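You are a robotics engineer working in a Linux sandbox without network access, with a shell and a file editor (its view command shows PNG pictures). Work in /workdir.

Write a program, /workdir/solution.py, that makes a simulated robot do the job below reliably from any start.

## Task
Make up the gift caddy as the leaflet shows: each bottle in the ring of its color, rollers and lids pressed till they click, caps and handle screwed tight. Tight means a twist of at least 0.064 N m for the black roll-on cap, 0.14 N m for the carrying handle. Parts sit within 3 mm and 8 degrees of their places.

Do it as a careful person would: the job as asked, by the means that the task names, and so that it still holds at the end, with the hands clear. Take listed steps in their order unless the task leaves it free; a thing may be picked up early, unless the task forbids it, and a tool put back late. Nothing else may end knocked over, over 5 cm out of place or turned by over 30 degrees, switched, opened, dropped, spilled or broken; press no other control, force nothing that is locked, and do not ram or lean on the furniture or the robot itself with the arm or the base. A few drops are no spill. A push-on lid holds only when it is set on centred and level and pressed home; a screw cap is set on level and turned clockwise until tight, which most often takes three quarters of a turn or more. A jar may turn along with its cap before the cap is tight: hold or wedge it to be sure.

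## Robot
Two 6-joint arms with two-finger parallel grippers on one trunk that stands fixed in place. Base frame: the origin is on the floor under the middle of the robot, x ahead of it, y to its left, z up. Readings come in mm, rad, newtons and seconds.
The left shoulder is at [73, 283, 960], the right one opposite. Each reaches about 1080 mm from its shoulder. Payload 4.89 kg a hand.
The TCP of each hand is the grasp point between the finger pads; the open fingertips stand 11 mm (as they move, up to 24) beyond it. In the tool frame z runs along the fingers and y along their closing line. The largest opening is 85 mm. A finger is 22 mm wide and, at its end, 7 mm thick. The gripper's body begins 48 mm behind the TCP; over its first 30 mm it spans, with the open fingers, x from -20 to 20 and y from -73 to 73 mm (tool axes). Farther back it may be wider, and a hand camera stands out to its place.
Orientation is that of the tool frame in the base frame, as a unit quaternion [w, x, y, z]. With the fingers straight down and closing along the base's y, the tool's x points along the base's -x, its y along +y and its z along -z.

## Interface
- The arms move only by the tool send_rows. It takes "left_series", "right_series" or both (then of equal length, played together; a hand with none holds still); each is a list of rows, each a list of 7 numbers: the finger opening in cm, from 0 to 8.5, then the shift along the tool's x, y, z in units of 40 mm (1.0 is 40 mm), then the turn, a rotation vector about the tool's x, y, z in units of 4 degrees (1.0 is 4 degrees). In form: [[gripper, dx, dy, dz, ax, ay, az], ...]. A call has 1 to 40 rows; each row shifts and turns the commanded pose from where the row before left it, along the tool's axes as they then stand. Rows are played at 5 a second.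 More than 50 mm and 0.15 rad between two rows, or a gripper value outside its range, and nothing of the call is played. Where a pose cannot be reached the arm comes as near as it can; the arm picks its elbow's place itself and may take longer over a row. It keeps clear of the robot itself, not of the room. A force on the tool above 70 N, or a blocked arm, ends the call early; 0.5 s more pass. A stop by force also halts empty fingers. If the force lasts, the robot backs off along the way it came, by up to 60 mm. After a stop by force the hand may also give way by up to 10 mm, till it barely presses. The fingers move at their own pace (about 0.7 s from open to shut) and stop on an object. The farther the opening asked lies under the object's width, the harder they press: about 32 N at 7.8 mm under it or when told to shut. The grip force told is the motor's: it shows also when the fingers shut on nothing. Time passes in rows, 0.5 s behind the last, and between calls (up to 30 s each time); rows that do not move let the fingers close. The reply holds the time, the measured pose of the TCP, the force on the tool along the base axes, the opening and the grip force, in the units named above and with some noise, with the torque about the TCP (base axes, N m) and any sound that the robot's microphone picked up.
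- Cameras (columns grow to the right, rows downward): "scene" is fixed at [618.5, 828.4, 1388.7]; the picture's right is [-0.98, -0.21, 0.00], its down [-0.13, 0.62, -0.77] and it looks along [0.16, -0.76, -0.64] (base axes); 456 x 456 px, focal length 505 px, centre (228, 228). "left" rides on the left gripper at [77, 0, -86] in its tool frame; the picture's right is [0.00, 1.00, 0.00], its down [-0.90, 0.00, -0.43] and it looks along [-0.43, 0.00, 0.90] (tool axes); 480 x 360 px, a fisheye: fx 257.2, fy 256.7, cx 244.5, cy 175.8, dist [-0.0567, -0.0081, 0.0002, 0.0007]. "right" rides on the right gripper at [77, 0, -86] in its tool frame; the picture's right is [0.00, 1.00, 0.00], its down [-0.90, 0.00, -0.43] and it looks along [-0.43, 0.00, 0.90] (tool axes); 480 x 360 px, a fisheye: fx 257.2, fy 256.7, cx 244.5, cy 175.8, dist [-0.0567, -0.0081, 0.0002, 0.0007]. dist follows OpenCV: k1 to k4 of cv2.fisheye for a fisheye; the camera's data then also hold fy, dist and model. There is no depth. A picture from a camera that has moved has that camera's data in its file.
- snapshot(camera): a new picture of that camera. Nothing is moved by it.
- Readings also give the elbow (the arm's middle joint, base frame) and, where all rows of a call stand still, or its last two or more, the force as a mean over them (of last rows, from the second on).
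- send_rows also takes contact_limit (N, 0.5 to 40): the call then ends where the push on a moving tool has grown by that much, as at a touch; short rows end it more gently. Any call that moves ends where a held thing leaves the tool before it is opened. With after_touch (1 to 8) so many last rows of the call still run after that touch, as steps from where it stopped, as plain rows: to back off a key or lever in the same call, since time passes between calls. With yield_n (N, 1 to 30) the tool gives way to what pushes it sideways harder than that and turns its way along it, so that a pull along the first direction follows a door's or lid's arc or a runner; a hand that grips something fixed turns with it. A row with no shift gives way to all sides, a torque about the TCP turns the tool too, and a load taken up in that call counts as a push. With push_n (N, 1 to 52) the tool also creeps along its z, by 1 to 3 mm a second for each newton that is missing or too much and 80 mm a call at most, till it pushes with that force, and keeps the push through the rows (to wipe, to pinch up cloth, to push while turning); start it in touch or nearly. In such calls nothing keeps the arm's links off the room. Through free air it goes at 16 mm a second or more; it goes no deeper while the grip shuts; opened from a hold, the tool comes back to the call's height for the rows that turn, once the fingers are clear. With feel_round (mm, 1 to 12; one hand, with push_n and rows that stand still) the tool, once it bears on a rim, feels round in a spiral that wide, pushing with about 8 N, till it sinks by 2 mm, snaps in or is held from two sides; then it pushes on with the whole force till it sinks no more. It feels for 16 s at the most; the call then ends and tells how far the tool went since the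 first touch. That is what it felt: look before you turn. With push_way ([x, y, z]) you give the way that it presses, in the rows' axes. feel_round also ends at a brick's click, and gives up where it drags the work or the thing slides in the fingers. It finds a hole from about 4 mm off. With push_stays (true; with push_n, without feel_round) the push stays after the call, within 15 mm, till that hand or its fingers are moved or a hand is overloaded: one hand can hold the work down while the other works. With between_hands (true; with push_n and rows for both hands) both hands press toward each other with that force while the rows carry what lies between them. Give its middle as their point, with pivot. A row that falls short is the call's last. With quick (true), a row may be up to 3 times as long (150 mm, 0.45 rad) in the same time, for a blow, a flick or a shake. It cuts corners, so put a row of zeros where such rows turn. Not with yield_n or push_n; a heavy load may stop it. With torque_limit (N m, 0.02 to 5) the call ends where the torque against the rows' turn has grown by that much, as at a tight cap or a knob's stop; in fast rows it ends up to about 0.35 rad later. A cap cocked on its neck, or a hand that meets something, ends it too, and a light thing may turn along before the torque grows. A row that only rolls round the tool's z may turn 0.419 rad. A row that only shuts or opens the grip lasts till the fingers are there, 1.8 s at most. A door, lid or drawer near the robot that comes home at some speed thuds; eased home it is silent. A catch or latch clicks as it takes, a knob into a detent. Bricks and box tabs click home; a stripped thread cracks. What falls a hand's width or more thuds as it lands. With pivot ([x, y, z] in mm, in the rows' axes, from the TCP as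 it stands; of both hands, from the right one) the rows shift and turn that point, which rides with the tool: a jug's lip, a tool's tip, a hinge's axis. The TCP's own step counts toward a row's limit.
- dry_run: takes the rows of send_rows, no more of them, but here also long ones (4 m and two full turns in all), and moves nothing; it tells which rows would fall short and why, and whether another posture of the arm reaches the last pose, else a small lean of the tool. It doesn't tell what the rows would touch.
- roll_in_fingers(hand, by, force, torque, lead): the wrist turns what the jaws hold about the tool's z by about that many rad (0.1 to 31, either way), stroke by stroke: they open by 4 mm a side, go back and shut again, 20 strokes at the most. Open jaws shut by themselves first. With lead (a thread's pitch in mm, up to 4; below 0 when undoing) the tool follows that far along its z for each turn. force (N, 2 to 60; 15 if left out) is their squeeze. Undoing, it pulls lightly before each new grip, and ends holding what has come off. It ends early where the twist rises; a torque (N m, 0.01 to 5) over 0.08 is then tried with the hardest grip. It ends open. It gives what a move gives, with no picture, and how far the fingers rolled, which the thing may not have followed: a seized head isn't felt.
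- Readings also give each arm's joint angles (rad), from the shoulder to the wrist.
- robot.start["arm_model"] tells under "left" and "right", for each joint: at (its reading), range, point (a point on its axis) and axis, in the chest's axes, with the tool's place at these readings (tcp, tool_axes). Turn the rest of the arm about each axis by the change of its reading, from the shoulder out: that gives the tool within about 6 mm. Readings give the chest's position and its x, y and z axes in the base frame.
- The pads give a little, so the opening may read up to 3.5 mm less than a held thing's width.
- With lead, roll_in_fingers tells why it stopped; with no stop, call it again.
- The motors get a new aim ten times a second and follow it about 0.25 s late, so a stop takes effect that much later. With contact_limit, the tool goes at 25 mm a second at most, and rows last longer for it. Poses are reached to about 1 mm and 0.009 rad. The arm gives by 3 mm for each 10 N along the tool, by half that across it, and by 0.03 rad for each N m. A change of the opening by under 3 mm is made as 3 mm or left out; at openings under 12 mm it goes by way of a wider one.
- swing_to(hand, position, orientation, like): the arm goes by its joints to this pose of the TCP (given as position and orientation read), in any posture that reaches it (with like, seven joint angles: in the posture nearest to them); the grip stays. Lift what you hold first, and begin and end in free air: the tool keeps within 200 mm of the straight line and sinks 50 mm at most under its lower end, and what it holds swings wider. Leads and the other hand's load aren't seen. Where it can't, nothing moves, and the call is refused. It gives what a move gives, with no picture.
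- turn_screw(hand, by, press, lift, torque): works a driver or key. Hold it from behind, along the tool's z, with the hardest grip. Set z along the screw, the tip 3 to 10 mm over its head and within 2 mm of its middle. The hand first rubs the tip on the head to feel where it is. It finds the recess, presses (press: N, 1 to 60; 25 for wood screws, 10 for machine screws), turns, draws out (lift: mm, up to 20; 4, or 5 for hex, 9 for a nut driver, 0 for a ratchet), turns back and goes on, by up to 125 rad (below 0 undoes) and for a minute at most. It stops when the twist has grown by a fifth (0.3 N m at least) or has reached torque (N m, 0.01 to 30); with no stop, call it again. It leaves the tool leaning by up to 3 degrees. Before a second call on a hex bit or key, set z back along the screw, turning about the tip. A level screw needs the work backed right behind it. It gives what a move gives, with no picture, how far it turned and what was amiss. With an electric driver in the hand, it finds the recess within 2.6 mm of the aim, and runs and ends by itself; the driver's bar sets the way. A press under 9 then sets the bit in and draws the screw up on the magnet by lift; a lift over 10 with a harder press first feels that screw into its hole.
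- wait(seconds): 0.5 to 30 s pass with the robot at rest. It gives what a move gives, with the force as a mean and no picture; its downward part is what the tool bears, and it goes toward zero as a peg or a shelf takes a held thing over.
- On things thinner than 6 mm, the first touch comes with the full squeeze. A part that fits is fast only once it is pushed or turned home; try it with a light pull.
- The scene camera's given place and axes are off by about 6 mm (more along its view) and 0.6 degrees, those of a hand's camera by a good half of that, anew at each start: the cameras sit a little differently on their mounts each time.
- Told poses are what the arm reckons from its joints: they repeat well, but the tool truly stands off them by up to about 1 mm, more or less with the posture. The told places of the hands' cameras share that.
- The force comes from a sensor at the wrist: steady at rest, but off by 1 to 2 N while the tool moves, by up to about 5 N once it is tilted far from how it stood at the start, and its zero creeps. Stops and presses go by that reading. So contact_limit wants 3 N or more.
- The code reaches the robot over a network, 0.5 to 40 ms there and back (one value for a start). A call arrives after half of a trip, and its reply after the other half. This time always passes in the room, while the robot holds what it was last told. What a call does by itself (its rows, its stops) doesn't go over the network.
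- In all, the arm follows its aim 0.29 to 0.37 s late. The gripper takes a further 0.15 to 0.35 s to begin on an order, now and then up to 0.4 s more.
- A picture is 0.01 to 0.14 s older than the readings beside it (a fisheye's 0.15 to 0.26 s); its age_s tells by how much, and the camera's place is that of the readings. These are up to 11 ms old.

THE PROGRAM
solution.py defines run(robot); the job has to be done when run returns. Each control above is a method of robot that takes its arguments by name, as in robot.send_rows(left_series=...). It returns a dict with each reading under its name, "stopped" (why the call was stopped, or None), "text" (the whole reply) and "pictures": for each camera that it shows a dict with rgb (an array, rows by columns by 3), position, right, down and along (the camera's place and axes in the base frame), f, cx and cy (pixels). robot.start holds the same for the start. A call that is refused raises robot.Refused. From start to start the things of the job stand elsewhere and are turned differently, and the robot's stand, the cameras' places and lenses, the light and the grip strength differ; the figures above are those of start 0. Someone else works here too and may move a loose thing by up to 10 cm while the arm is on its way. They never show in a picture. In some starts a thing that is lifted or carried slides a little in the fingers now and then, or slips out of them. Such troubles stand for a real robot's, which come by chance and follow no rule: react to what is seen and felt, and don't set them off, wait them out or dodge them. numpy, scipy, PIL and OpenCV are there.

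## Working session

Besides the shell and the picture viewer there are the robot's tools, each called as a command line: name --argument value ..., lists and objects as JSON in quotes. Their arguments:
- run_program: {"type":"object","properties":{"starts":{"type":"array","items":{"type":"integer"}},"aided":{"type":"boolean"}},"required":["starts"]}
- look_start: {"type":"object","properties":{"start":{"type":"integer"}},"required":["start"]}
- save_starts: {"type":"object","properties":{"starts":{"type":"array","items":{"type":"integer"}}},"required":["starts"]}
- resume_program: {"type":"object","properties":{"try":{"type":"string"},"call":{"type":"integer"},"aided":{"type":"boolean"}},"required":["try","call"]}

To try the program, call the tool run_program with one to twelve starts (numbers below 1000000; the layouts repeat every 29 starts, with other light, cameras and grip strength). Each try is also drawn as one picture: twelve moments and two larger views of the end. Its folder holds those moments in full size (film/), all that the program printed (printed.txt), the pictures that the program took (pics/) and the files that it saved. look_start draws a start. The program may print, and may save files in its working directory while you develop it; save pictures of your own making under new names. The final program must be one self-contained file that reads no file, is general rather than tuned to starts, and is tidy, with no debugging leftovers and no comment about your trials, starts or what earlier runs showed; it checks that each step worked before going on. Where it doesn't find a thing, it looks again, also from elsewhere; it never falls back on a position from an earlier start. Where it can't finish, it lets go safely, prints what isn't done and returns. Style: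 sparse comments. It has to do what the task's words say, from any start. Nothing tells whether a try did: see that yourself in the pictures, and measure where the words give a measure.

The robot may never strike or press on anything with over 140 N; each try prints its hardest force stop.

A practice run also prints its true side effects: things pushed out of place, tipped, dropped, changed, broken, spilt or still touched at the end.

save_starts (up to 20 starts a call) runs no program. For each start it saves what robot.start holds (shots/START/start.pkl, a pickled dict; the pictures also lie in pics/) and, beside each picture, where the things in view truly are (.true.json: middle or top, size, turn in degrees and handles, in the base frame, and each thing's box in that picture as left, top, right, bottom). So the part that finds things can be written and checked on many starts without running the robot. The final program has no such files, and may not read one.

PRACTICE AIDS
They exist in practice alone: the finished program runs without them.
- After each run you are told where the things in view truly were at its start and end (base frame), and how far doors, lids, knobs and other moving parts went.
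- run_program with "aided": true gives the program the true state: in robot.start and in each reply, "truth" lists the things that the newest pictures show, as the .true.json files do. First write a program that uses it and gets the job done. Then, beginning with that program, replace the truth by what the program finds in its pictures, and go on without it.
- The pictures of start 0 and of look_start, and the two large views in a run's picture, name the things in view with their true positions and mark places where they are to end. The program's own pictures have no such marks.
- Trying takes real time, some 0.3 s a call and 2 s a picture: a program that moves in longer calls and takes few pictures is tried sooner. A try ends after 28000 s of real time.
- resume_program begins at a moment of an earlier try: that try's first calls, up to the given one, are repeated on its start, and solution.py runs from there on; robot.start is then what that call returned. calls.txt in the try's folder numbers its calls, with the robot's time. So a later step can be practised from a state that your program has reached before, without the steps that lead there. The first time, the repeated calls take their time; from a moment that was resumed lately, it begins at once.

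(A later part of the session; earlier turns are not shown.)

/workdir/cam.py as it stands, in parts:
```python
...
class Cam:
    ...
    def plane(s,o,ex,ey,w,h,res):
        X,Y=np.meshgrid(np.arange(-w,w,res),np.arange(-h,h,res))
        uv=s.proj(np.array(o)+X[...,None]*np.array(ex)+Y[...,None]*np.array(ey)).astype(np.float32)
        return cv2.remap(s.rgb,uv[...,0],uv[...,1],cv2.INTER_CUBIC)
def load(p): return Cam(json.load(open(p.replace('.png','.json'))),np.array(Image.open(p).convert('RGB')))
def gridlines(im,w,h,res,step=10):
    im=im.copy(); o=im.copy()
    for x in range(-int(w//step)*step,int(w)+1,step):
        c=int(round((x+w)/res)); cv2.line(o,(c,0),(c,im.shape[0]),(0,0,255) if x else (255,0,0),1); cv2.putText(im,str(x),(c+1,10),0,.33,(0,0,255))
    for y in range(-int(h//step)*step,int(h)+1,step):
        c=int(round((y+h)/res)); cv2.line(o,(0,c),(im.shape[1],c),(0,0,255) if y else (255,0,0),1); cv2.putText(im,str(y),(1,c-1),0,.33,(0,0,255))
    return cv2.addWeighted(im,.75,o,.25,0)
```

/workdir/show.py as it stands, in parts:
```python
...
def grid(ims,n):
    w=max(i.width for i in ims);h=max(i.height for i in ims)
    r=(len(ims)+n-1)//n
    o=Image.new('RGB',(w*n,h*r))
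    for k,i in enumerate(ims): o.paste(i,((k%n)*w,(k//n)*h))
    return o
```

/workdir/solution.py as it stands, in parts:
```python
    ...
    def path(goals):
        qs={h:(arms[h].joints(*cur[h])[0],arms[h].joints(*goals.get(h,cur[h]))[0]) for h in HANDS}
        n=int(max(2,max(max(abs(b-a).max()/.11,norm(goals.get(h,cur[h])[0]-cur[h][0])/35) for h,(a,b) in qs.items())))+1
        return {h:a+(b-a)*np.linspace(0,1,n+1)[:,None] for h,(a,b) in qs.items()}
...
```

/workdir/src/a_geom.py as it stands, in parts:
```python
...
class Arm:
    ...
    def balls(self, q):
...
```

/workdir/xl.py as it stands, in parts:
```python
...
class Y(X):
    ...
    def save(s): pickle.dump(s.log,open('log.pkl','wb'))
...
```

```bash
cd /workdir && ls -la && cat src/a_geom.py && cat solution.py
```

```text
total 68
drwxr-xr-x  9 agent agent 4096 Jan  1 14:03 .
drwxr-xr-x 22 root  root  4096 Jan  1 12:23 ..
drwxr-xr-x  2 agent agent 4096 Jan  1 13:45 __pycache__
-rw-r--r--  1 agent agent  423 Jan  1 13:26 cal006.pkl
-rw-r--r--  1 agent agent 2668 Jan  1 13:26 cal1.py
-rw-r--r--  1 agent agent 2112 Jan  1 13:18 cam.py
drwxr-xr-x  2 agent agent 4096 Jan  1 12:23 pics
-rw-r--r--  1 agent agent  685 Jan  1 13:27 prof.py
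drwxr-xr-x 18 agent agent 4096 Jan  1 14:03 runs
drwxr-xr-x 42 agent agent 4096 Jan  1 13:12 shots
-rw-r--r--  1 agent agent  401 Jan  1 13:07 show.py
-rw-r--r--  1 agent agent 3441 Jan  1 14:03 solution.py
drwxr-xr-x  3 agent agent 4096 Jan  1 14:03 src
drwxr-xr-x  3 agent agent 4096 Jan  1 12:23 start0
drwxr-xr-x  2 agent agent 4096 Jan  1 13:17 v
-rw-r--r--  1 agent agent 7923 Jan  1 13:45 xl.py
"""Makes up the gift caddy: bottles, rollers, caps, pots, lids, dipper, handle.

Lengths are in mm, angles in rad. Every part is a solid of revolution, and its pose is
its foot (the middle of its lower end) and its axis.
"""
import base64
import itertools
import lzma
from collections import namedtuple
from functools import lru_cache

import cv2
import numpy as np
from scipy.optimize import least_squares, linear_sum_assignment
from scipy.spatial.distance import cdist
from scipy.spatial.transform import Rotation

UP = np.array([0.0, 0.0, 1.0])
HANDS = ("left", "right")
SIDE = {"left": 1, "right": -1}
OTHER = {"left": "right", "right": "left"}
rad = np.radians


class Trouble(Exception):
    """A step did not work; the job looks again and goes on."""


def norm(v):
    return np.linalg.norm(v, axis=-1)


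def unit(v):
    v = np.asarray(v, float)
    return v / (norm(v)[..., None] + 1e-12)


def dot(a, b):
    return (a * b).sum(-1)


def turn(vector):
    return Rotation.from_rotvec(vector).as_matrix()


def turn_of(matrix):
    return Rotation.from_matrix(matrix).as_rotvec()


def heading(yaw):
    return np.stack([np.cos(yaw), np.sin(yaw), np.zeros_like(yaw)], -1)


def across(axis):
    """Two unit vectors square to the axis; the first is level."""
    first = unit(np.cross(UP, axis)) if abs(axis[2]) < 0.999 else unit(np.cross(axis, [1.0, 0, 0]))
    return first, np.cross(axis, first)


def downward(yaw=0.0, pitch=0.0):
    """Fingers down, then pitched forward, then turned about the vertical."""
    return turn(UP * yaw) @ turn([0, -pitch, 0]) @ np.diag([-1.0, 1, -1])


# ---------------------------------------------------------------- the robot's body

UPPER_ARM, FOREARM, WRIST_LINK, WRIST_OFFSET, TOOL_LENGTH = 425.0, 392.0, 100.0, 134.0, 242.0
JOINT_LOW = np.array([-2.9, -1.6, 0.16, -1.05, 0.2, -2.98])
JOINT_HIGH = np.array([2.9, 1.88, 2.75, 4.65, 2.9, 2.98])
CAMERA_AT = np.array([77.0, 0.0, -86.0])
CAMERA_LEAN = rad(25.6)
PAD_LENGTH, PAD_HALF_WIDTH = 37.5, 11.0


def fingertip(opening):
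    """How far the fingertips stand beyond the TCP."""
    return np.sqrt(57.5 ** 2 - (opening / 2 - 5.7) ** 2) - 32.8


@lru_cache(256)
def hand_balls(opening):
    """Balls (x, y, z, radius) in the tool frame that cover the hand."""
    half, tip = opening / 2, fingertip(opening)
    finger = [(x, half + y, tip - t, 1.0) for x in (-10, 0, 10) for y in (1, 6) for t in (1, 7, 15, 25, 36)]
    finger += [(x * w, half + y, tip - t, r) for x in (-1, 1)
               for w, y, t, r in ((4, 9.5, 9, 4), (4, 11, 18, 6), (4, 14, 28, 8), (8, 11, 44, 9), (5, 22, 40, 7))]
    swing = 0.58 - np.arcsin((half - 5.7) / 57.5)
    knuckle = np.array([30.6 + 32.5 * np.cos(swing), -83.3 + 32.5 * np.sin(swing)])
    for f in (0, 0.33, 0.67, 1):
        y, z = knuckle * f + np.array([half + 25, tip - 50]) * (1 - f)
        finger += [(x, y, z, 9.5) for x in (-6, 6)]
    finger += [(x, half / 2 + 10, tip / 2 - 60, 9) for x in (-11, 11)]
    finger += [(0, 10, -62, 17), (0, 26, -80, 19), (0, 44, -82, 10)]
    finger += [(-47, 7, z, 15) for z in (-92, -108)]
    body = [(0, 0, z, 41) for z in (-118, -140, -165, -190, -215)] + [(0, 0, -242, 44), (0, 0, -260, 44)]
    body += [(80, 0, -99, 19), (55, 0, -113, 10)]
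    finger = np.array(finger)
    return np.vstack([finger, finger * [1, -1, 1, 1], body])


def carry(balls, p, R):
    """Balls given in the tool frame, at one or many poses."""
    centres = np.asarray(p)[..., None, :] + balls[:, :3] @ np.swapaxes(R, -1, -2)
    return np.concatenate([centres, np.broadcast_to(balls[:, 3:], centres.shape[:-1] + (1,))], -1)


def gap(balls, others):
    return (cdist(balls[:, :3], others[:, :3]) - balls[:, 3:] - others[:, 3]).min()


class Arm:
    def __init__(self, start, hand):
        self.side = SIDE[hand]
        self.base = np.add(start["arm_model"][hand]["point"][0], np.round(start["chest position"]))

    def joints(self, p, R):
        """Joint angles for tool poses, and how far inside the joints' ranges they lie."""
        s, z = self.side, R[..., 2]
        wrist = p - TOOL_LENGTH * z - self.base
        out = np.sqrt(np.maximum(norm(wrist[..., :2]) ** 2 - WRIST_OFFSET ** 2, 1))
        pan = np.arctan2(wrist[..., 1], wrist[..., 0]) + s * np.arctan2(WRIST_OFFSET, out)
        ahead, aside = heading(pan), heading(pan + np.pi / 2)
        link = unit(np.cross(z, aside))
        dip = np.arctan2(-link[..., 2], dot(link, ahead))
        a, b = out - WRIST_LINK * np.cos(dip), wrist[..., 2] + WRIST_LINK * np.sin(dip)
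        bend = (a * a + b * b - UPPER_ARM ** 2 - FOREARM ** 2) / (2 * UPPER_ARM * FOREARM)
        elbow = np.arccos(np.clip(bend, -1, 1))
        lift = np.arctan2(a, b) - np.arctan2(FOREARM * np.sin(elbow), UPPER_ARM + FOREARM * np.cos(elbow))
        q = np.stack([-s * pan, lift, elbow, (lift + elbow - dip + 1.3) % (2 * np.pi) - 1.3,
                      np.arccos(np.clip(-s * dot(z, aside), -1, 1)),
                      s * np.arctan2(dot(np.cross(link, R[..., 0]), z), -dot(link, R[..., 0]))], -1)
        return q, np.minimum(q - JOINT_LOW, JOINT_HIGH - q).min(-1)

    def _chain(self, q):
        ahead, aside = heading(-self.side * q[..., 0]), heading(np.pi / 2 - self.side * q[..., 0])

        def along(angle):
            return np.sin(angle)[..., None] * ahead + np.cos(angle)[..., None] * UP

        elbow = self.base + UPPER_ARM * along(q[..., 1])
        end = elbow + FOREARM * along(q[..., 1] + q[..., 2])
        return elbow, end, along(q[..., 1] + q[..., 2] - q[..., 3] + np.pi / 2), -self.side * aside

    def pose(self, q):
        _, end, link, inward = self._chain(q)
        z = np.sin(q[..., 4:5]) * self.side * np.cross(link, inward) + np.cos(q[..., 4:5]) * inward
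        x = self.side * np.sin(q[..., 5:]) * np.cross(z, link) - np.cos(q[..., 5:]) * link
        p = end + WRIST_OFFSET * inward + WRIST_LINK * link + TOOL_LENGTH * z
        return p, np.stack([x, np.cross(z, x), z], -1)

    def balls(self, q):
        elbow, end, link, inward = self._chain(q)
        balls = [(end + inward * WRIST_OFFSET + link * t, 44) for t in (-15, 15, 50)]
        balls += [(end + inward * t, 44) for t in (-10, 25, 60, 95)]
        balls += [(end + (elbow - end) * t + inward * 7, 46) for t in np.arange(0.1, 0.95, 0.1)]
        balls += [(elbow + inward * t, 62) for t in (0, 70, 140)]
        return np.stack([np.concatenate([c, np.full(c.shape[:-1] + (1,), r)], -1) for c, r in balls], -2)


import sys,time,pickle; sys.path.insert(0,'/workdir/src')
from a_geom import *
def run(robot):
    st=robot.start; arms={h:Arm(st,h) for h in HANDS}
    rng=np.random.default_rng(int(st['pictures']['scene']['rgb'].sum()))
    def pose(r,h): return np.array(r[h+'_position']),Rotation.from_quat(r[h+'_orientation'],scalar_first=True).as_matrix()
    cur={h:pose(st,h) for h in HANDS}; op={h:85. for h in HANDS}; log=[]; last=[st]
    def aim(t,dist,yaw,pitch,row):
        R=downward(rad(yaw),rad(pitch)); a=CAMERA_LEAN+rad(row); return np.array(t,float)-R@(CAMERA_AT+dist*np.array([-np.sin(a),0,np.cos(a)])),R
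    def path(goals):
        qs={h:(arms[h].joints(*cur[h])[0],arms[h].joints(*goals.get(h,cur[h]))[0]) for h in HANDS}
        n=int(max(2,max(max(abs(b-a).max()/.11,norm(goals.get(h,cur[h])[0]-cur[h][0])/35) for h,(a,b) in qs.items())))+1
        return {h:a+(b-a)*np.linspace(0,1,n+1)[:,None] for h,(a,b) in qs.items()}
    def ok(goals):
        if any(arms[h].joints(*g)[1]<0 for h,g in goals.items()): return False
        Q=path(goals); B={h:np.concatenate([carry(hand_balls(85),*arms[h].pose(Q[h])),arms[h].balls(Q[h])],1) for h in HANDS}
        for h in HANDS:
            b=B[h].reshape(-1,4); low=b[:,2]-b[:,3]
            if (low<np.where(b[:,1]-b[:,3]<-130,912,845)).any(): return False
            if ((b[:,0]+b[:,3]>985+(b[:,2]-800)*.3)&(abs(b[:,1])<300)).any(): return False
        return min(gap(a,b) for a,b in zip(B['left'],B['right']))>40
    def move(goals,snap=True,tag=''):
        Q=path(goals); rows={}
        for h in goals:
            P,R=arms[h].pose(Q[h]); P[0],R[0]=cur[h]; rows[h]=[]
            for i in range(1,len(P)):
                d=R[i-1].T@(P[i]-P[i-1]); w=turn_of(R[i-1].T@R[i])
                rows[h].append([op[h]/10,*(d/40).tolist(),*(np.degrees(w)/4).tolist()])
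            rows[h]+=[[op[h]/10,0,0,0,0,0,0]]*2; cur[h]=(P[-1],R[-1])
        n=len(rows[h])
        for i in range(0,n,40): last[0]=robot.send_rows(**{h+'_series':r[i:i+40] for h,r in rows.items()},quick=True)
        if last[0]['stopped']: print(last[0]['stopped'])
        for h in goals if snap else ():
            r=robot.snapshot(camera=h); d=dict(r['pictures'][h]); d.pop('rgb'); d.update(hand=h,tag=tag,n=r['taken'],state={k:v for k,v in last[0].items() if k not in('pictures','text','truth')}); log.append(d)
    def rnd(h,caddy=None):
        s=SIDE[h]
        if caddy is not None: return aim([790,0,765]+rng.normal(0,15,3)*[1,1,0],rng.uniform(220,310),caddy*s+rng.normal(0,12),rng.uniform(-25,25),rng.uniform(-20,-5))
        return aim([rng.uniform(690,1020),s*rng.uniform(120,460),750],rng.uniform(150,330),rng.uniform(-150,150)*(rng.random()<.6),rng.uniform(-25,40),rng.uniform(-25,5))
    def tryit(f,**k):
        for _ in range(400):
            g=f()
            if ok(g): move(g,**k); return
        print('no view')
    park={h:(np.array([620,SIDE[h]*420,1030.]),downward()) for h in HANDS}
    move(park,snap=False)
    for h in HANDS:
        for yaw in(-110,-40,30,110): tryit(lambda:{h:rnd(h,yaw)},tag='caddy')
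        tryit(lambda:{h:(np.array([700,SIDE[h]*300,1000.])+rng.normal(0,20,3),downward(0,rng.uniform(-.2,.1)))},tag='area')
    for i in range(8):
        for h in HANDS: op[h]=85. if rng.random()<.4 else float(rng.choice([0,16,26,30,38,48,58,70]))
        tryit(lambda:{h:rnd(h) for h in HANDS},tag='area')
    pickle.dump(dict(log=log,truth=st.get('truth')),open('log.pkl','wb'))
```

```bash
cd /workdir && cat cam.py && cat show.py && cat cal1.py && cat prof.py && cat xl.py
```

```text
import numpy as np, json, cv2
from PIL import Image
class Cam:
    def __init__(s,d,rgb=None):
        s.p=np.array(d['position'],float); M=np.array([d['right'],d['down'],d['along']],float).T
        u,_,v=np.linalg.svd(M); s.R=u@v
        s.f=np.array([d['f'],d.get('fy',d['f'])]); s.c=np.array([d['cx'],d['cy']]); s.k=d.get('dist'); s.rgb=rgb if rgb is not None else d.get('rgb')
    def proj(s,P):
        q=(np.asarray(P,float)-s.p)@s.R
        if s.k is None: return q[...,:2]/q[...,2:]*s.f+s.c
        r=np.hypot(q[...,0],q[...,1])+1e-9; t=np.arctan2(r,q[...,2]); t2=t*t; k=s.k
        td=t*(1+t2*(k[0]+t2*(k[1]+t2*(k[2]+t2*k[3]))))
        return q[...,:2]*(td/r)[...,None]*s.f+s.c
    def ray(s,uv):
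        m=(np.asarray(uv,float)-s.c)/s.f
        if s.k is None:
            d=np.concatenate([m,np.ones_like(m[...,:1])],-1); d/=np.linalg.norm(d,axis=-1,keepdims=True); return d@s.R.T
        td=np.linalg.norm(m,axis=-1)+1e-9; t=td.copy(); k=s.k
        for _ in range(12):
            t2=t*t; t=td/(1+t2*(k[0]+t2*(k[1]+t2*(k[2]+t2*k[3]))))
        return np.concatenate([m*(np.sin(t)/td)[...,None],np.cos(t)[...,None]],-1)@s.R.T
    def hit(s,uv,z):
        d=s.ray(uv); return s.p+d*((z-s.p[2])/d[...,2])[...,None]
    def plane(s,o,ex,ey,w,h,res):
        X,Y=np.meshgrid(np.arange(-w,w,res),np.arange(-h,h,res))
        uv=s.proj(np.array(o)+X[...,None]*np.array(ex)+Y[...,None]*np.array(ey)).astype(np.float32)
        return cv2.remap(s.rgb,uv[...,0],uv[...,1],cv2.INTER_CUBIC)
def load(p): return Cam(json.load(open(p.replace('.png','.json'))),np.array(Image.open(p).convert('RGB')))
def gridlines(im,w,h,res,step=10):
    im=im.copy(); o=im.copy()
    for x in range(-int(w//step)*step,int(w)+1,step):
        c=int(round((x+w)/res)); cv2.line(o,(c,0),(c,im.shape[0]),(0,0,255) if x else (255,0,0),1); cv2.putText(im,str(x),(c+1,10),0,.33,(0,0,255))
    for y in range(-int(h//step)*step,int(h)+1,step):
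        c=int(round((y+h)/res)); cv2.line(o,(0,c),(im.shape[1],c),(0,0,255) if y else (255,0,0),1); cv2.putText(im,str(y),(1,c-1),0,.33,(0,0,255))
    return cv2.addWeighted(im,.75,o,.25,0)
import sys
from PIL import Image
def up(p,s=2,box=None):
    im=Image.open(p).convert('RGB')
    if box: im=im.crop(box)
    return im.resize((int(im.width*s),int(im.height*s)),Image.LANCZOS)
def grid(ims,n):
    w=max(i.width for i in ims);h=max(i.height for i in ims)
    r=(len(ims)+n-1)//n
    o=Image.new('RGB',(w*n,h*r))
    for k,i in enumerate(ims): o.paste(i,((k%n)*w,(k//n)*h))
    return o
import pickle,numpy as np,cv2,sys
from cam import *
from xl import qR,rv
from scipy.optimize import least_squares
from scipy.ndimage import map_coordinates,gaussian_filter1d
L=[d for d in pickle.load(open('runs/006_start1/log.pkl','rb')) if d['tag']=='caddy']
F=np.array([[-84,46],[-28,46],[28,46],[84,46],[0,0],[92,-2],[-72,-46],[0,-46],[72,-46]],float); RAD=[13.6]*4+[4.3,5.7]+[22.6]*3
def world(c,F): a=c[2];return np.c_[c[0]+F[:,0]*np.cos(a)-F[:,1]*np.sin(a),c[1]+F[:,0]*np.sin(a)+F[:,1]*np.cos(a),np.full(len(F),c[3] if len(c)>3 else 765)]
c0=[800.5,-31,np.radians(22)]
obs=[]
for i,d in enumerate(L):
    cam=Cam(d); g=np.log(cam.rgb.astype(float).mean(2)+20)
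    for j,P in enumerate(world(c0,F)):
        P=P.copy();ok=True
        for it,w in enumerate((4,2.5,1.5)):
            a=np.arange(48)/48*2*np.pi; n=np.c_[np.cos(a),np.sin(a),0*a]; r=np.arange(max(RAD[j]-w-1,.5),RAD[j]+w+1,.1)
            uv=cam.proj(P+n[:,None]*r[None,:,None])
            if uv[...,0].min()<3 or uv[...,0].max()>476 or uv[...,1].min()<3 or uv[...,1].max()>350: ok=False;break
            v=gaussian_filter1d(map_coordinates(g,[uv[...,1],uv[...,0]],order=1),4,axis=1,order=1); k=v[:,8:-8].argmax(1)+8; rr=r[k]
            A=np.c_[n[:,:2],np.ones(48)];W=np.ones(48)
            for _ in range(8): s=np.linalg.lstsq(A*W[:,None],rr*W,rcond=None)[0]; e=rr-A@s; W=1/np.sqrt(1+(e/.3)**2)
            P[:2]+=s[:2]
        if ok and np.percentile(abs(e),85)<.45: obs.append((i,j,cam.proj(P),s[2]))
print(len(obs))
for j in range(9): print(j,[round(np.median([o[3] for o in obs if o[1]==j and L[o[0]]['hand']==h]),2) for h in('left','right')])
def cams(x):
    out=[]
    for d in L:
        c=Cam(d);k=4+(0 if d['hand']=='left' else 6)
        c.p=c.p+c.R@x[k:k+3];c.R=c.R@rv(x[k+3:k+6]/200);out.append(c)
    return out
def res(x,free):
    C=cams(x);W=world([x[0],x[1],x[2]/100,x[3]],F+x[16:].reshape(9,2))
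    return np.r_[np.concatenate([C[i].proj(W[j])-uv for i,j,uv,_ in obs]),x[4:16]*.02,x[16:]*(.3 if free else 100)]
for free in(0,1):
    s=least_squares(res,np.r_[800.5,-31,np.radians(22)*100,765,np.zeros(30)],args=(free,),loss='soft_l1',f_scale=.5)
    x=s.x;print(np.round(x[:4],2),np.degrees(x[2]/100));print(np.round(x[4:16].reshape(2,6),2));print(np.round(F+x[16:].reshape(9,2),2).tolist());print('rms',np.sqrt(np.mean(s.fun[:2*len(obs)]**2)))
C=cams(x);W=world([x[0],x[1],x[2]/100,x[3]],F+x[16:].reshape(9,2))
for i,d in enumerate(L):
    e=np.array([C[i].hit(uv,x[3])-W[j] for ii,j,uv,_ in obs if ii==i])
    if len(e): print(d['hand'],len(e),np.round(e.mean(0)[:2],2),np.round(e.std(0)[:2],2),d['state'][d['hand']+'_joint angles'])
pickle.dump(x,open('cal006.pkl','wb'))
import pickle,numpy as np,cv2
from cam import *
from xl import rv
from show import *
X=pickle.load(open('cal006.pkl','rb'))
def fix(c,h):
    k=4+(0 if h=='left' else 6); c.p=c.p+c.R@X[k:k+3];c.R=c.R@rv(X[k+3:k+6]/200); return c
def L5(n): return fix(load(f'runs/005_start1/pics/{n}.png'),n.split('_')[1])
def side(c,P,a,w,h,res,step=5):
    a=np.array(a,float);a/=np.linalg.norm(a);e=np.cross(a,np.array(P)-c.p);e/=np.linalg.norm(e)
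    v=(np.array(P)-c.p);print('view angle to axis',np.degrees(np.arccos(v@a/np.linalg.norm(v))),np.linalg.norm(v))
    return Image.fromarray(gridlines(c.plane(P,e,-a,w,h,res),w,h,res,step))
def ax(y): y=np.radians(y); return [np.sin(y),-np.cos(y),0]
import numpy as np, time, pickle
from scipy.spatial.transform import Rotation as Ro
def qR(q): return Ro.from_quat([q[1],q[2],q[3],q[0]]).as_matrix()
def Rq(R):
    q=Ro.from_matrix(R).as_quat(); return [float(q[3]),float(q[0]),float(q[1]),float(q[2])]
def rv(v): return Ro.from_rotvec(v).as_matrix()
DOWN=np.diag([-1.,1,-1])
def down(yaw=0,pitch=0):
    # pitch>0: fingers point outward (+x before yaw)
    return rv([0,0,np.radians(yaw)])@rv([0,-np.radians(pitch),0])@DOWN
class X:
    def __init__(s,robot):
        s.r=robot; s.last=robot.start; s.g={'left':8.5,'right':8.5}
    def pose(s,h): return np.array(s.last[h+'_position']),qR(s.last[h+'_orientation'])
    def rows(s,h,p,R,step=45,ang=0.14,g=None,frm=None):
        p0,R0=frm or s.pose(h); p=np.array(p,float)
        w=Ro.from_matrix(R0.T@R).as_rotvec()
        n=max(1,int(np.ceil(max(np.linalg.norm(p-p0)/step,np.linalg.norm(w)/ang))))
        out=[];Rc=R0
        if g is not None: s.g[h]=g
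        for i in range(n):
            out.append([s.g[h]]+list(Rc.T@(p-p0)/n/40)+list(np.degrees(w/n)/4)); Rc=Rc@rv(w/n)
        return [[float(v) for v in r] for r in out]
    def go(s,h,p,R,step=45,ang=0.14,g=None,hold=1,**k):
        rows=s.rows(h,p,R,step,ang,g)+[[s.g[h],0,0,0,0,0,0]]*hold
        for i in range(0,len(rows),40):
            t=time.time(); s.last=s.r.send_rows(**{h+'_series':rows[i:i+40]},**k)
            if s.last['stopped']: break
        print('go',h,np.round(p,1),'->',s.last[h+'_position'],'stop',s.last['stopped'],'pics',list(s.last['pictures']),'dt %.1f'%(time.time()-t),'F',s.last[h+'_force'],'w',s.last[h+'_gripper_width'])
        return s.last

LO=np.array([-2.96706,-1.65806,0.03491,-1.15192,-2.96706,-3.05433]);HI=np.array([2.96706,1.95477,2.86234,4.76475,2.96706,3.05433])
def ik(h,p,R,flip=1):
    s=1 if h=='left' else -1
    z=R[:,2]; W=np.array(p,float)-242*z-np.array([60,420*s,960])
    r=np.hypot(W[0],W[1]); u=np.sqrt(max(r*r-134**2,1)); phi=np.arctan2(W[1],W[0])+s*np.arctan2(134,u)
    U=np.array([np.cos(phi),np.sin(phi),0]);V=np.array([-np.sin(phi),np.cos(phi),0])
    d=flip*np.cross(z,V); d/=np.linalg.norm(d)
    th=np.arctan2(-d[2],d@U)
    a=u-100*np.cos(th); b=W[2]+100*np.sin(th); L=np.hypot(a,b)
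    c=(L*L-425**2-392**2)/(2*425*392)
    q4=np.arccos(np.clip(c,-1,1)); q2=np.arctan2(a,b)-np.arctan2(392*np.sin(q4),425+392*np.cos(q4))
    q5=(q2+q4-th+1.3)%(2*np.pi)-1.3
    n=np.cross(V,d)
    q6=np.arctan2(z@n,-s*(z@V))
    x=R[:,0]; q7=-s*np.arctan2(np.cross(-d,x)@z,-d@x)
    return np.array([-s*phi,q2,q4,q5,q6,q7]),816.9-L
CAM=np.array([77,0,-86.]); 
def aim(target,dist,yaw,pitch,row=-10):
    R=down(yaw,pitch); a=np.radians(25.6+row)
    return np.array(target,float)-R@(CAM+dist*np.array([-np.sin(a),0,np.cos(a)])),R
class Y(X):
    def __init__(s,robot): super().__init__(robot); s.log=[]
    def snap(s,h,tag=''):
        r=s.r.snapshot(camera=h); d=dict(r['pictures'][h]); d.update(hand=h,tag=tag,truth=r.get('truth'),state={k:v for k,v in s.last.items() if k not in('pictures','text','truth')}); s.log.append(d); return d
    def save(s): pickle.dump(s.log,open('log.pkl','wb'))
    def view(s,h,target,dist,yaw,pitch,row=-10,tag=''):
        p,R=aim(target,dist,yaw,pitch,row); q,m=ik(h,p,R)
        if m<3 or abs(q[5])>3: print('unreach',p,m,q); return
        s.go(h,p,R,hold=2); return s.snap(h,tag)
def brief(r,h):
    extra={k:v for k,v in r.items() if k not in('pictures','text','truth','stopped','t','chest position','chest axes') and not any(k.startswith(p) for p in('left_','right_','left joints','right joints'))}
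    return f"p{r.get(h+'_position')} F{r.get(h+'_mean force',r.get(h+'_force'))} T{r.get(h+'_torque')} w{r.get(h+'_gripper_width')} g{r.get(h+'_grasp_force')} stop={r['stopped']} {extra}"
def hole(c,X,Y,z): a=np.radians(c[2]); return np.array([c[0]+X*np.cos(a)-Y*np.sin(a),c[1]+X*np.sin(a)+Y*np.cos(a),z])
class Z(Y):
    def __init__(s,robot):
        super().__init__(robot)
        for h in('left','right'):
            w=robot.start[h+'_gripper_width']; s.g[h]=min(8.5,w/10) if robot.start[h+'_grasp_force']<5 else max(0,w/10-.8)
    def go(s,h,p,R,step=45,ang=0.14,g=None,hold=1,say='',**k):
        rows=s.rows(h,p,R,step,ang,g)+[[s.g[h],0,0,0,0,0,0]]*hold
        for i in range(0,len(rows),40):
            s.last=s.r.send_rows(**{h+'_series':rows[i:i+40]},**k)
            if s.last['stopped']: break
        if say or s.last['stopped']: print(say,np.round(p,1),brief(s.last,h))
        return s.last
    def fine(s,h,p,R,**k):
        s.go(h,p,R,**k)
        for i in range(3):
            p0,R0=s.pose(h); e=np.linalg.norm(p0-p),np.linalg.norm(Ro.from_matrix(R0.T@R).as_rotvec())
            print('  err %.2f %.4f'%e,end='')
            if e[0]<.25 and e[1]<.003: break
            s.go(h,p,R)
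        print()
    def grip(s,h,g,n=3,say='grip'):
        s.g[h]=g; s.last=s.r.send_rows(**{h+'_series':[[g,0,0,0,0,0,0]]*n}); print(say,g,brief(s.last,h))
    def still(s,h,n=3,say='still',**k):
        s.last=s.r.send_rows(**{h+'_series':[[s.g[h],0,0,0,0,0,0]]*n},**k); print(say,k,brief(s.last,h))
    def call(s,name,h,**k):
        s.last=getattr(s.r,name)(hand=h,**k); print(name,k,brief(s.last,h))
def frame(z,y):
    z=np.array(z,float);z/=np.linalg.norm(z);y=np.array(y,float);y-=z*(y@z);y/=np.linalg.norm(y);return np.c_[np.cross(y,z),y,z]
def tip(w): return 11.2+np.sqrt(57.49**2-(37-(85.4-w)/2)**2)-44
class W(Z):
    def __init__(s,robot):
        super().__init__(robot); s.cmd={h:s.pose(h) for h in('left','right')}
    def sync(s,h): s.cmd[h]=s.pose(h)
    def go(s,h,p,R,step=45,ang=0.14,g=None,hold=0,say='',**k):
        q,m=ik(h,p,R)
        if m<0 or (q>HI).any() or (q<LO).any(): print('!! unreachable',p,np.round(q,2),m)
        rows=s.rows(h,p,R,step,ang,g,frm=s.cmd[h])+[[s.g[h],0,0,0,0,0,0]]*hold
        for i in range(0,len(rows),40):
            s.last=s.r.send_rows(**{h+'_series':rows[i:i+40]},**k)
            if s.last['stopped']: break
        s.cmd[h]=(np.array(p,float),R)
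        if s.last['stopped'] or 'push_n' in k: s.sync(h)
        if say or s.last['stopped']: print(say,np.round(p,1),brief(s.last,h))
        return s.last
    def swing(s,h,p,R):
        q,m=ik(h,p,R); s.last=s.r.swing_to(hand=h,position=[float(v) for v in p],orientation=Rq(R),like=[float(v) for v in np.insert(q,2,0)]); s.cmd[h]=(np.array(p,float),R)
        print('swing',np.round(p),np.round(q,2),round(m),s.last[h+'_joint angles'],brief(s.last,h))
    def look(s,h,target,dist,yaw,pitch,row=0):
        p,R=aim(target,dist,yaw,pitch,row); s.go(h,p,R,hold=1); return s.snap(h)
_b=brief
def brief(r,h):
    extra={k:v for k,v in r.items() if k not in('pictures','text','truth','stopped','t','chest position','chest axes') and not any(k.startswith(p) for p in('left_','right_','left joints','right joints','stopped'))}
    return f"p{r.get(h+'_position')} F{r.get(h+'_mean force',r.get(h+'_force'))} T{r.get(h+'_torque')} w{r.get(h+'_gripper_width')} g{r.get(h+'_grasp_force')} {(r['stopped'] or '')[:110]} {extra or ''}"
def fk(h,q):
    s=1 if h=='left' else -1; phi=-s*q[0]; U=np.array([np.cos(phi),np.sin(phi),0]);V=np.array([-np.sin(phi),np.cos(phi),0]);Zv=np.array([0,0,1.])
    th=q[1]+q[2]-q[3]; d=np.cos(th)*U-np.sin(th)*Zv; n=np.cross(V,d)
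    Wc=np.array([60,420*s,960])+425*(np.sin(q[1])*U+np.cos(q[1])*Zv)+392*(np.sin(q[1]+q[2])*U+np.cos(q[1]+q[2])*Zv)+100*d-134*s*V
    z=np.sin(q[4])*n-s*np.cos(q[4])*V; x=rv(-s*q[5]*z)@(-d)
    return Wc+242*z,np.c_[x,np.cross(z,x),z]
def jgo(s,h,p,R,say=''):
    q0=ik(h,*s.cmd[h])[0];q1=ik(h,p,R)[0]; n=int(np.ceil(max(abs(q1-q0).max()/.08,np.linalg.norm(p-s.cmd[h][0])/30))); rows=[];cur=s.cmd[h]
    for i in range(1,n+1):
        nx=fk(h,q0+(q1-q0)*i/n); rows+=s.rows(h,*nx,frm=cur); cur=nx
    for i in range(0,len(rows),40): s.last=s.r.send_rows(**{h+'_series':rows[i:i+40]})
    s.cmd[h]=cur; print('jgo',np.round(p,1),np.round(q1,2),s.last[h+'_joint angles'],brief(s.last,h))
W.jgo=jgo
```

```bash
cd /workdir && ls runs runs/015_start61 && cat runs/015_start61/calls.txt | cut -c1-260 | head -70; cat runs/015_start61/printed.txt
```

```text
runs:
002_start1
004_start1
005_start1
006_start1
007_start1
008_start1
009_start1
010_start1
011_start1
012_start1
013_start1
014_start1
015_start58
015_start59
015_start60
015_start61

runs/015_start61:
calls.txt
film
film.png
log.pkl
pics
printed.txt
solution.py
1 2.5 s send_rows
2 6.6 s send_rows
3 6.6 s snapshot
4 10.7 s send_rows
5 10.8 s snapshot
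6 14.3 s send_rows
7 14.3 s snapshot
8 17.6 s send_rows
9 17.6 s snapshot
10 22.7 s send_rows
11 22.7 s snapshot
12 26.6 s send_rows
13 26.7 s snapshot
14 30.0 s send_rows
15 30.0 s snapshot
16 33.9 s send_rows
17 33.9 s snapshot
18 38.0 s send_rows
19 38.0 s snapshot
20 44.1 s send_rows
21 44.2 s snapshot
22 48.5 s send_rows
23 48.5 s snapshot
24 48.5 s snapshot
25 54.1 s send_rows
26 54.1 s snapshot
27 54.1 s snapshot
28 56.6 s send_rows
29 56.6 s snapshot
30 56.7 s snapshot
31 59.2 s send_rows
32 59.2 s snapshot
33 59.3 s snapshot
34 62.5 s send_rows
35 62.5 s snapshot
36 62.5 s snapshot
37 68.0 s send_rows
38 68.0 s snapshot
39 68.1 s snapshot
40 71.9 s send_rows
41 71.9 s snapshot
42 71.9 s snapshot
43 75.8 s send_rows
44 75.9 s snapshot
45 75.9 s snapshot
stopped in row 14 (right hand): the arm was blocked (forearm on something outside); the commanded pose is now the measured one
```

View /workdir/start0/pics/000_scene.png

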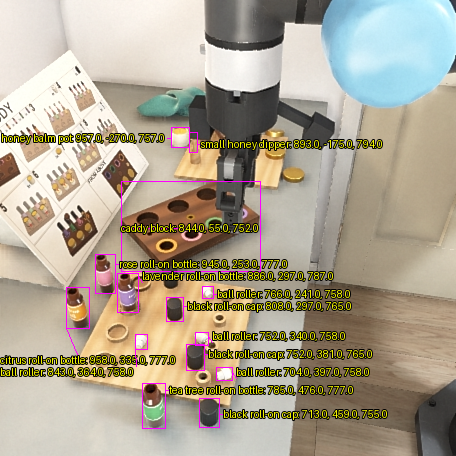

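```bash
cd /workdir && cat > /tmp/a.py <<'E'
import pickle,sys,numpy as np
sys.path.insert(0,'src')
from a_geom import *
L=pickle.load(open('runs/015_start61/log.pkl','rb'))['log']
st=pickle.load(open('shots/3/start.pkl','rb'))
arm=Arm(st,'right')
for i,d in enumerate(L):
    s=d['state']
    if d['hand']=='right':
        print(i,s['t'],s['stopped'],s['right_position'],s['right_joint angles'],s['right_elbow'])
        if s['stopped']:
            q=np.delete(s['right_joint angles'],2); print(np.round(arm.balls(q)))
print(st.keys())
E
python /tmp/a.py
```

```text
5 26.6 None [820.5, -3.6, 945.8] [0.367, 1.047, 0.0, 0.487, 1.531, 1.644, -1.536] [400.9, -281.9, 1173.0]
6 30.0 None [788.6, 9.8, 910.8] [0.377, 0.976, 0.0, 0.705, 1.656, 1.583, -0.426] [385.0, -283.8, 1197.9]
7 33.9 None [813.3, 8.0, 907.4] [0.405, 0.976, 0.0, 0.754, 1.824, 1.723, 1.026] [381.0, -275.1, 1198.0]
8 38.0 None [773.1, -35.5, 932.4] [0.304, 0.735, 0.0, 1.148, 2.046, 1.487, 2.667] [330.0, -328.2, 1274.9]
9 44.1 None [712.2, -288.7, 1003.8] [-0.003, 0.382, 0.0, 1.494, 1.958, 1.571, -0.002] [218.0, -413.9, 1354.1]
11 48.5 None [934.4, -397.3, 966.5] [-0.162, 0.789, 0.0, 1.054, 2.211, 1.447, -0.314] [359.0, -462.0, 1260.0]
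13 54.1 None [920.8, -300.4, 976.0] [-0.019, 0.733, 0.0, 1.204, 2.463, 1.56, -0.016] [344.0, -419.1, 1276.1]
15 56.6 None [959.4, -376.9, 961.5] [-0.113, 0.881, 0.0, 0.885, 2.115, 1.531, -0.105] [385.9, -450.1, 1231.0]
17 59.2 None [854.0, -393.7, 999.1] [-0.15, 0.6, 0.0, 1.251, 2.14, 1.525, -0.143] [298.0, -449.0, 1311.1]
19 62.5 stopped in row 14 (right hand): the arm was blocked (forearm on something outside); the commanded pose is now the measured one [887.3, -409.8, 984.0] [-0.162, 0.763, 0.0, 0.96, 1.866, 1.534, -1.197] [351.1, -461.0, 1267.3]
[[ 739. -395. 1206.   44.]
 [ 769. -400. 1210.   44.]
 [ 803. -406. 1215.   44.]
 [ 731. -540. 1208.   44.]
 [ 736. -505. 1208.   44.]
 [ 742. -471. 1208.   44.]
 [ 748. -436. 1208.   44.]
 [ 695. -517. 1214.   46.]
 [ 657. -510. 1220.   46.]
 [ 619. -504. 1226.   46.]
 [ 580. -498. 1232.   46.]
 [ 542. -492. 1237.   46.]
 [ 504. -485. 1243.   46.]
 [ 466. -479. 1249.   46.]
 [ 427. -473. 1255.   46.]
 [ 389. -467. 1261.   46.]
 [ 350. -467. 1267.   62.]
 [ 361. -398. 1267.   62.]
 [ 372. -329. 1267.   62.]]
21 68.0 None [868.9, -267.9, 966.2] [0.147, 0.805, 0.0, 0.99, 1.955, 2.004, 1.456] [361.9, -368.0, 1255.1]
23 71.9 None [982.8, -328.3, 979.2] [-0.04, 1.258, 0.0, 0.026, 1.449, 1.595, 1.286] [464.1, -429.1, 1091.1]
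25 75.8 None [857.6, -159.1, 905.1] [0.361, 1.002, 0.0, 0.874, 1.913, 2.363, 1.733] [392.0, -286.9, 1189.1]
dict_keys(['stopped', 'text', 't', 'left_position', 'left_orientation', 'left_force', 'left_torque', 'left_gripper_width', 'left_grasp_force', 'left_joint angles', 'left_elbow', 'right_position', 'right_orientation', 'right_force', 'right_torque', 'right_gripper_width', 'right_grasp_force', 'right_joint angles', 'right_elbow', 'chest position', 'chest axes', 'pictures', 'arm_model'])
```

View /workdir/runs/015_start61/film.png

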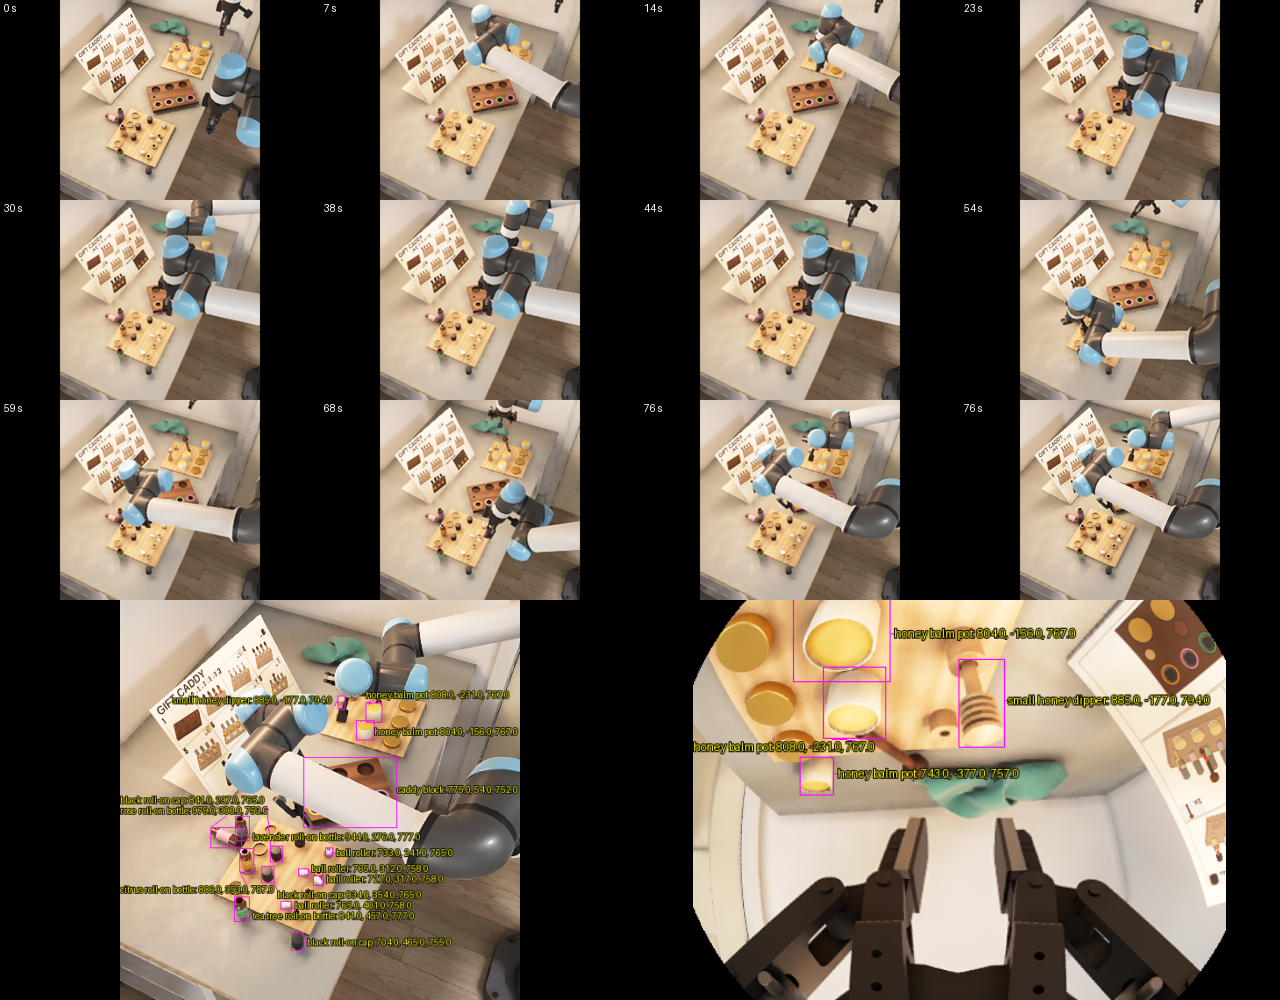

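```bash
cd /workdir && cat > /tmp/a.py <<'E'
import pickle,sys,numpy as np,glob
sys.path.insert(0,'.')
from cam import *; from show import *
ims=[]
for s in (58,59,60,61):
    fs=sorted(glob.glob(f'runs/015_start{s}/pics/*_right.png'))
    for f in (fs[5],):
        c=load(f)
        im=c.plane([850,-400,740],[0,-1,0],[-1,0,0],320,450,1.0)
        ims.append(Image.fromarray(gridlines(im,320,450,1.0,50)))
grid(ims,2).resize((1280,1800)).save('v/a.png')
E
python /tmp/a.py
```

```text
(no output)
```

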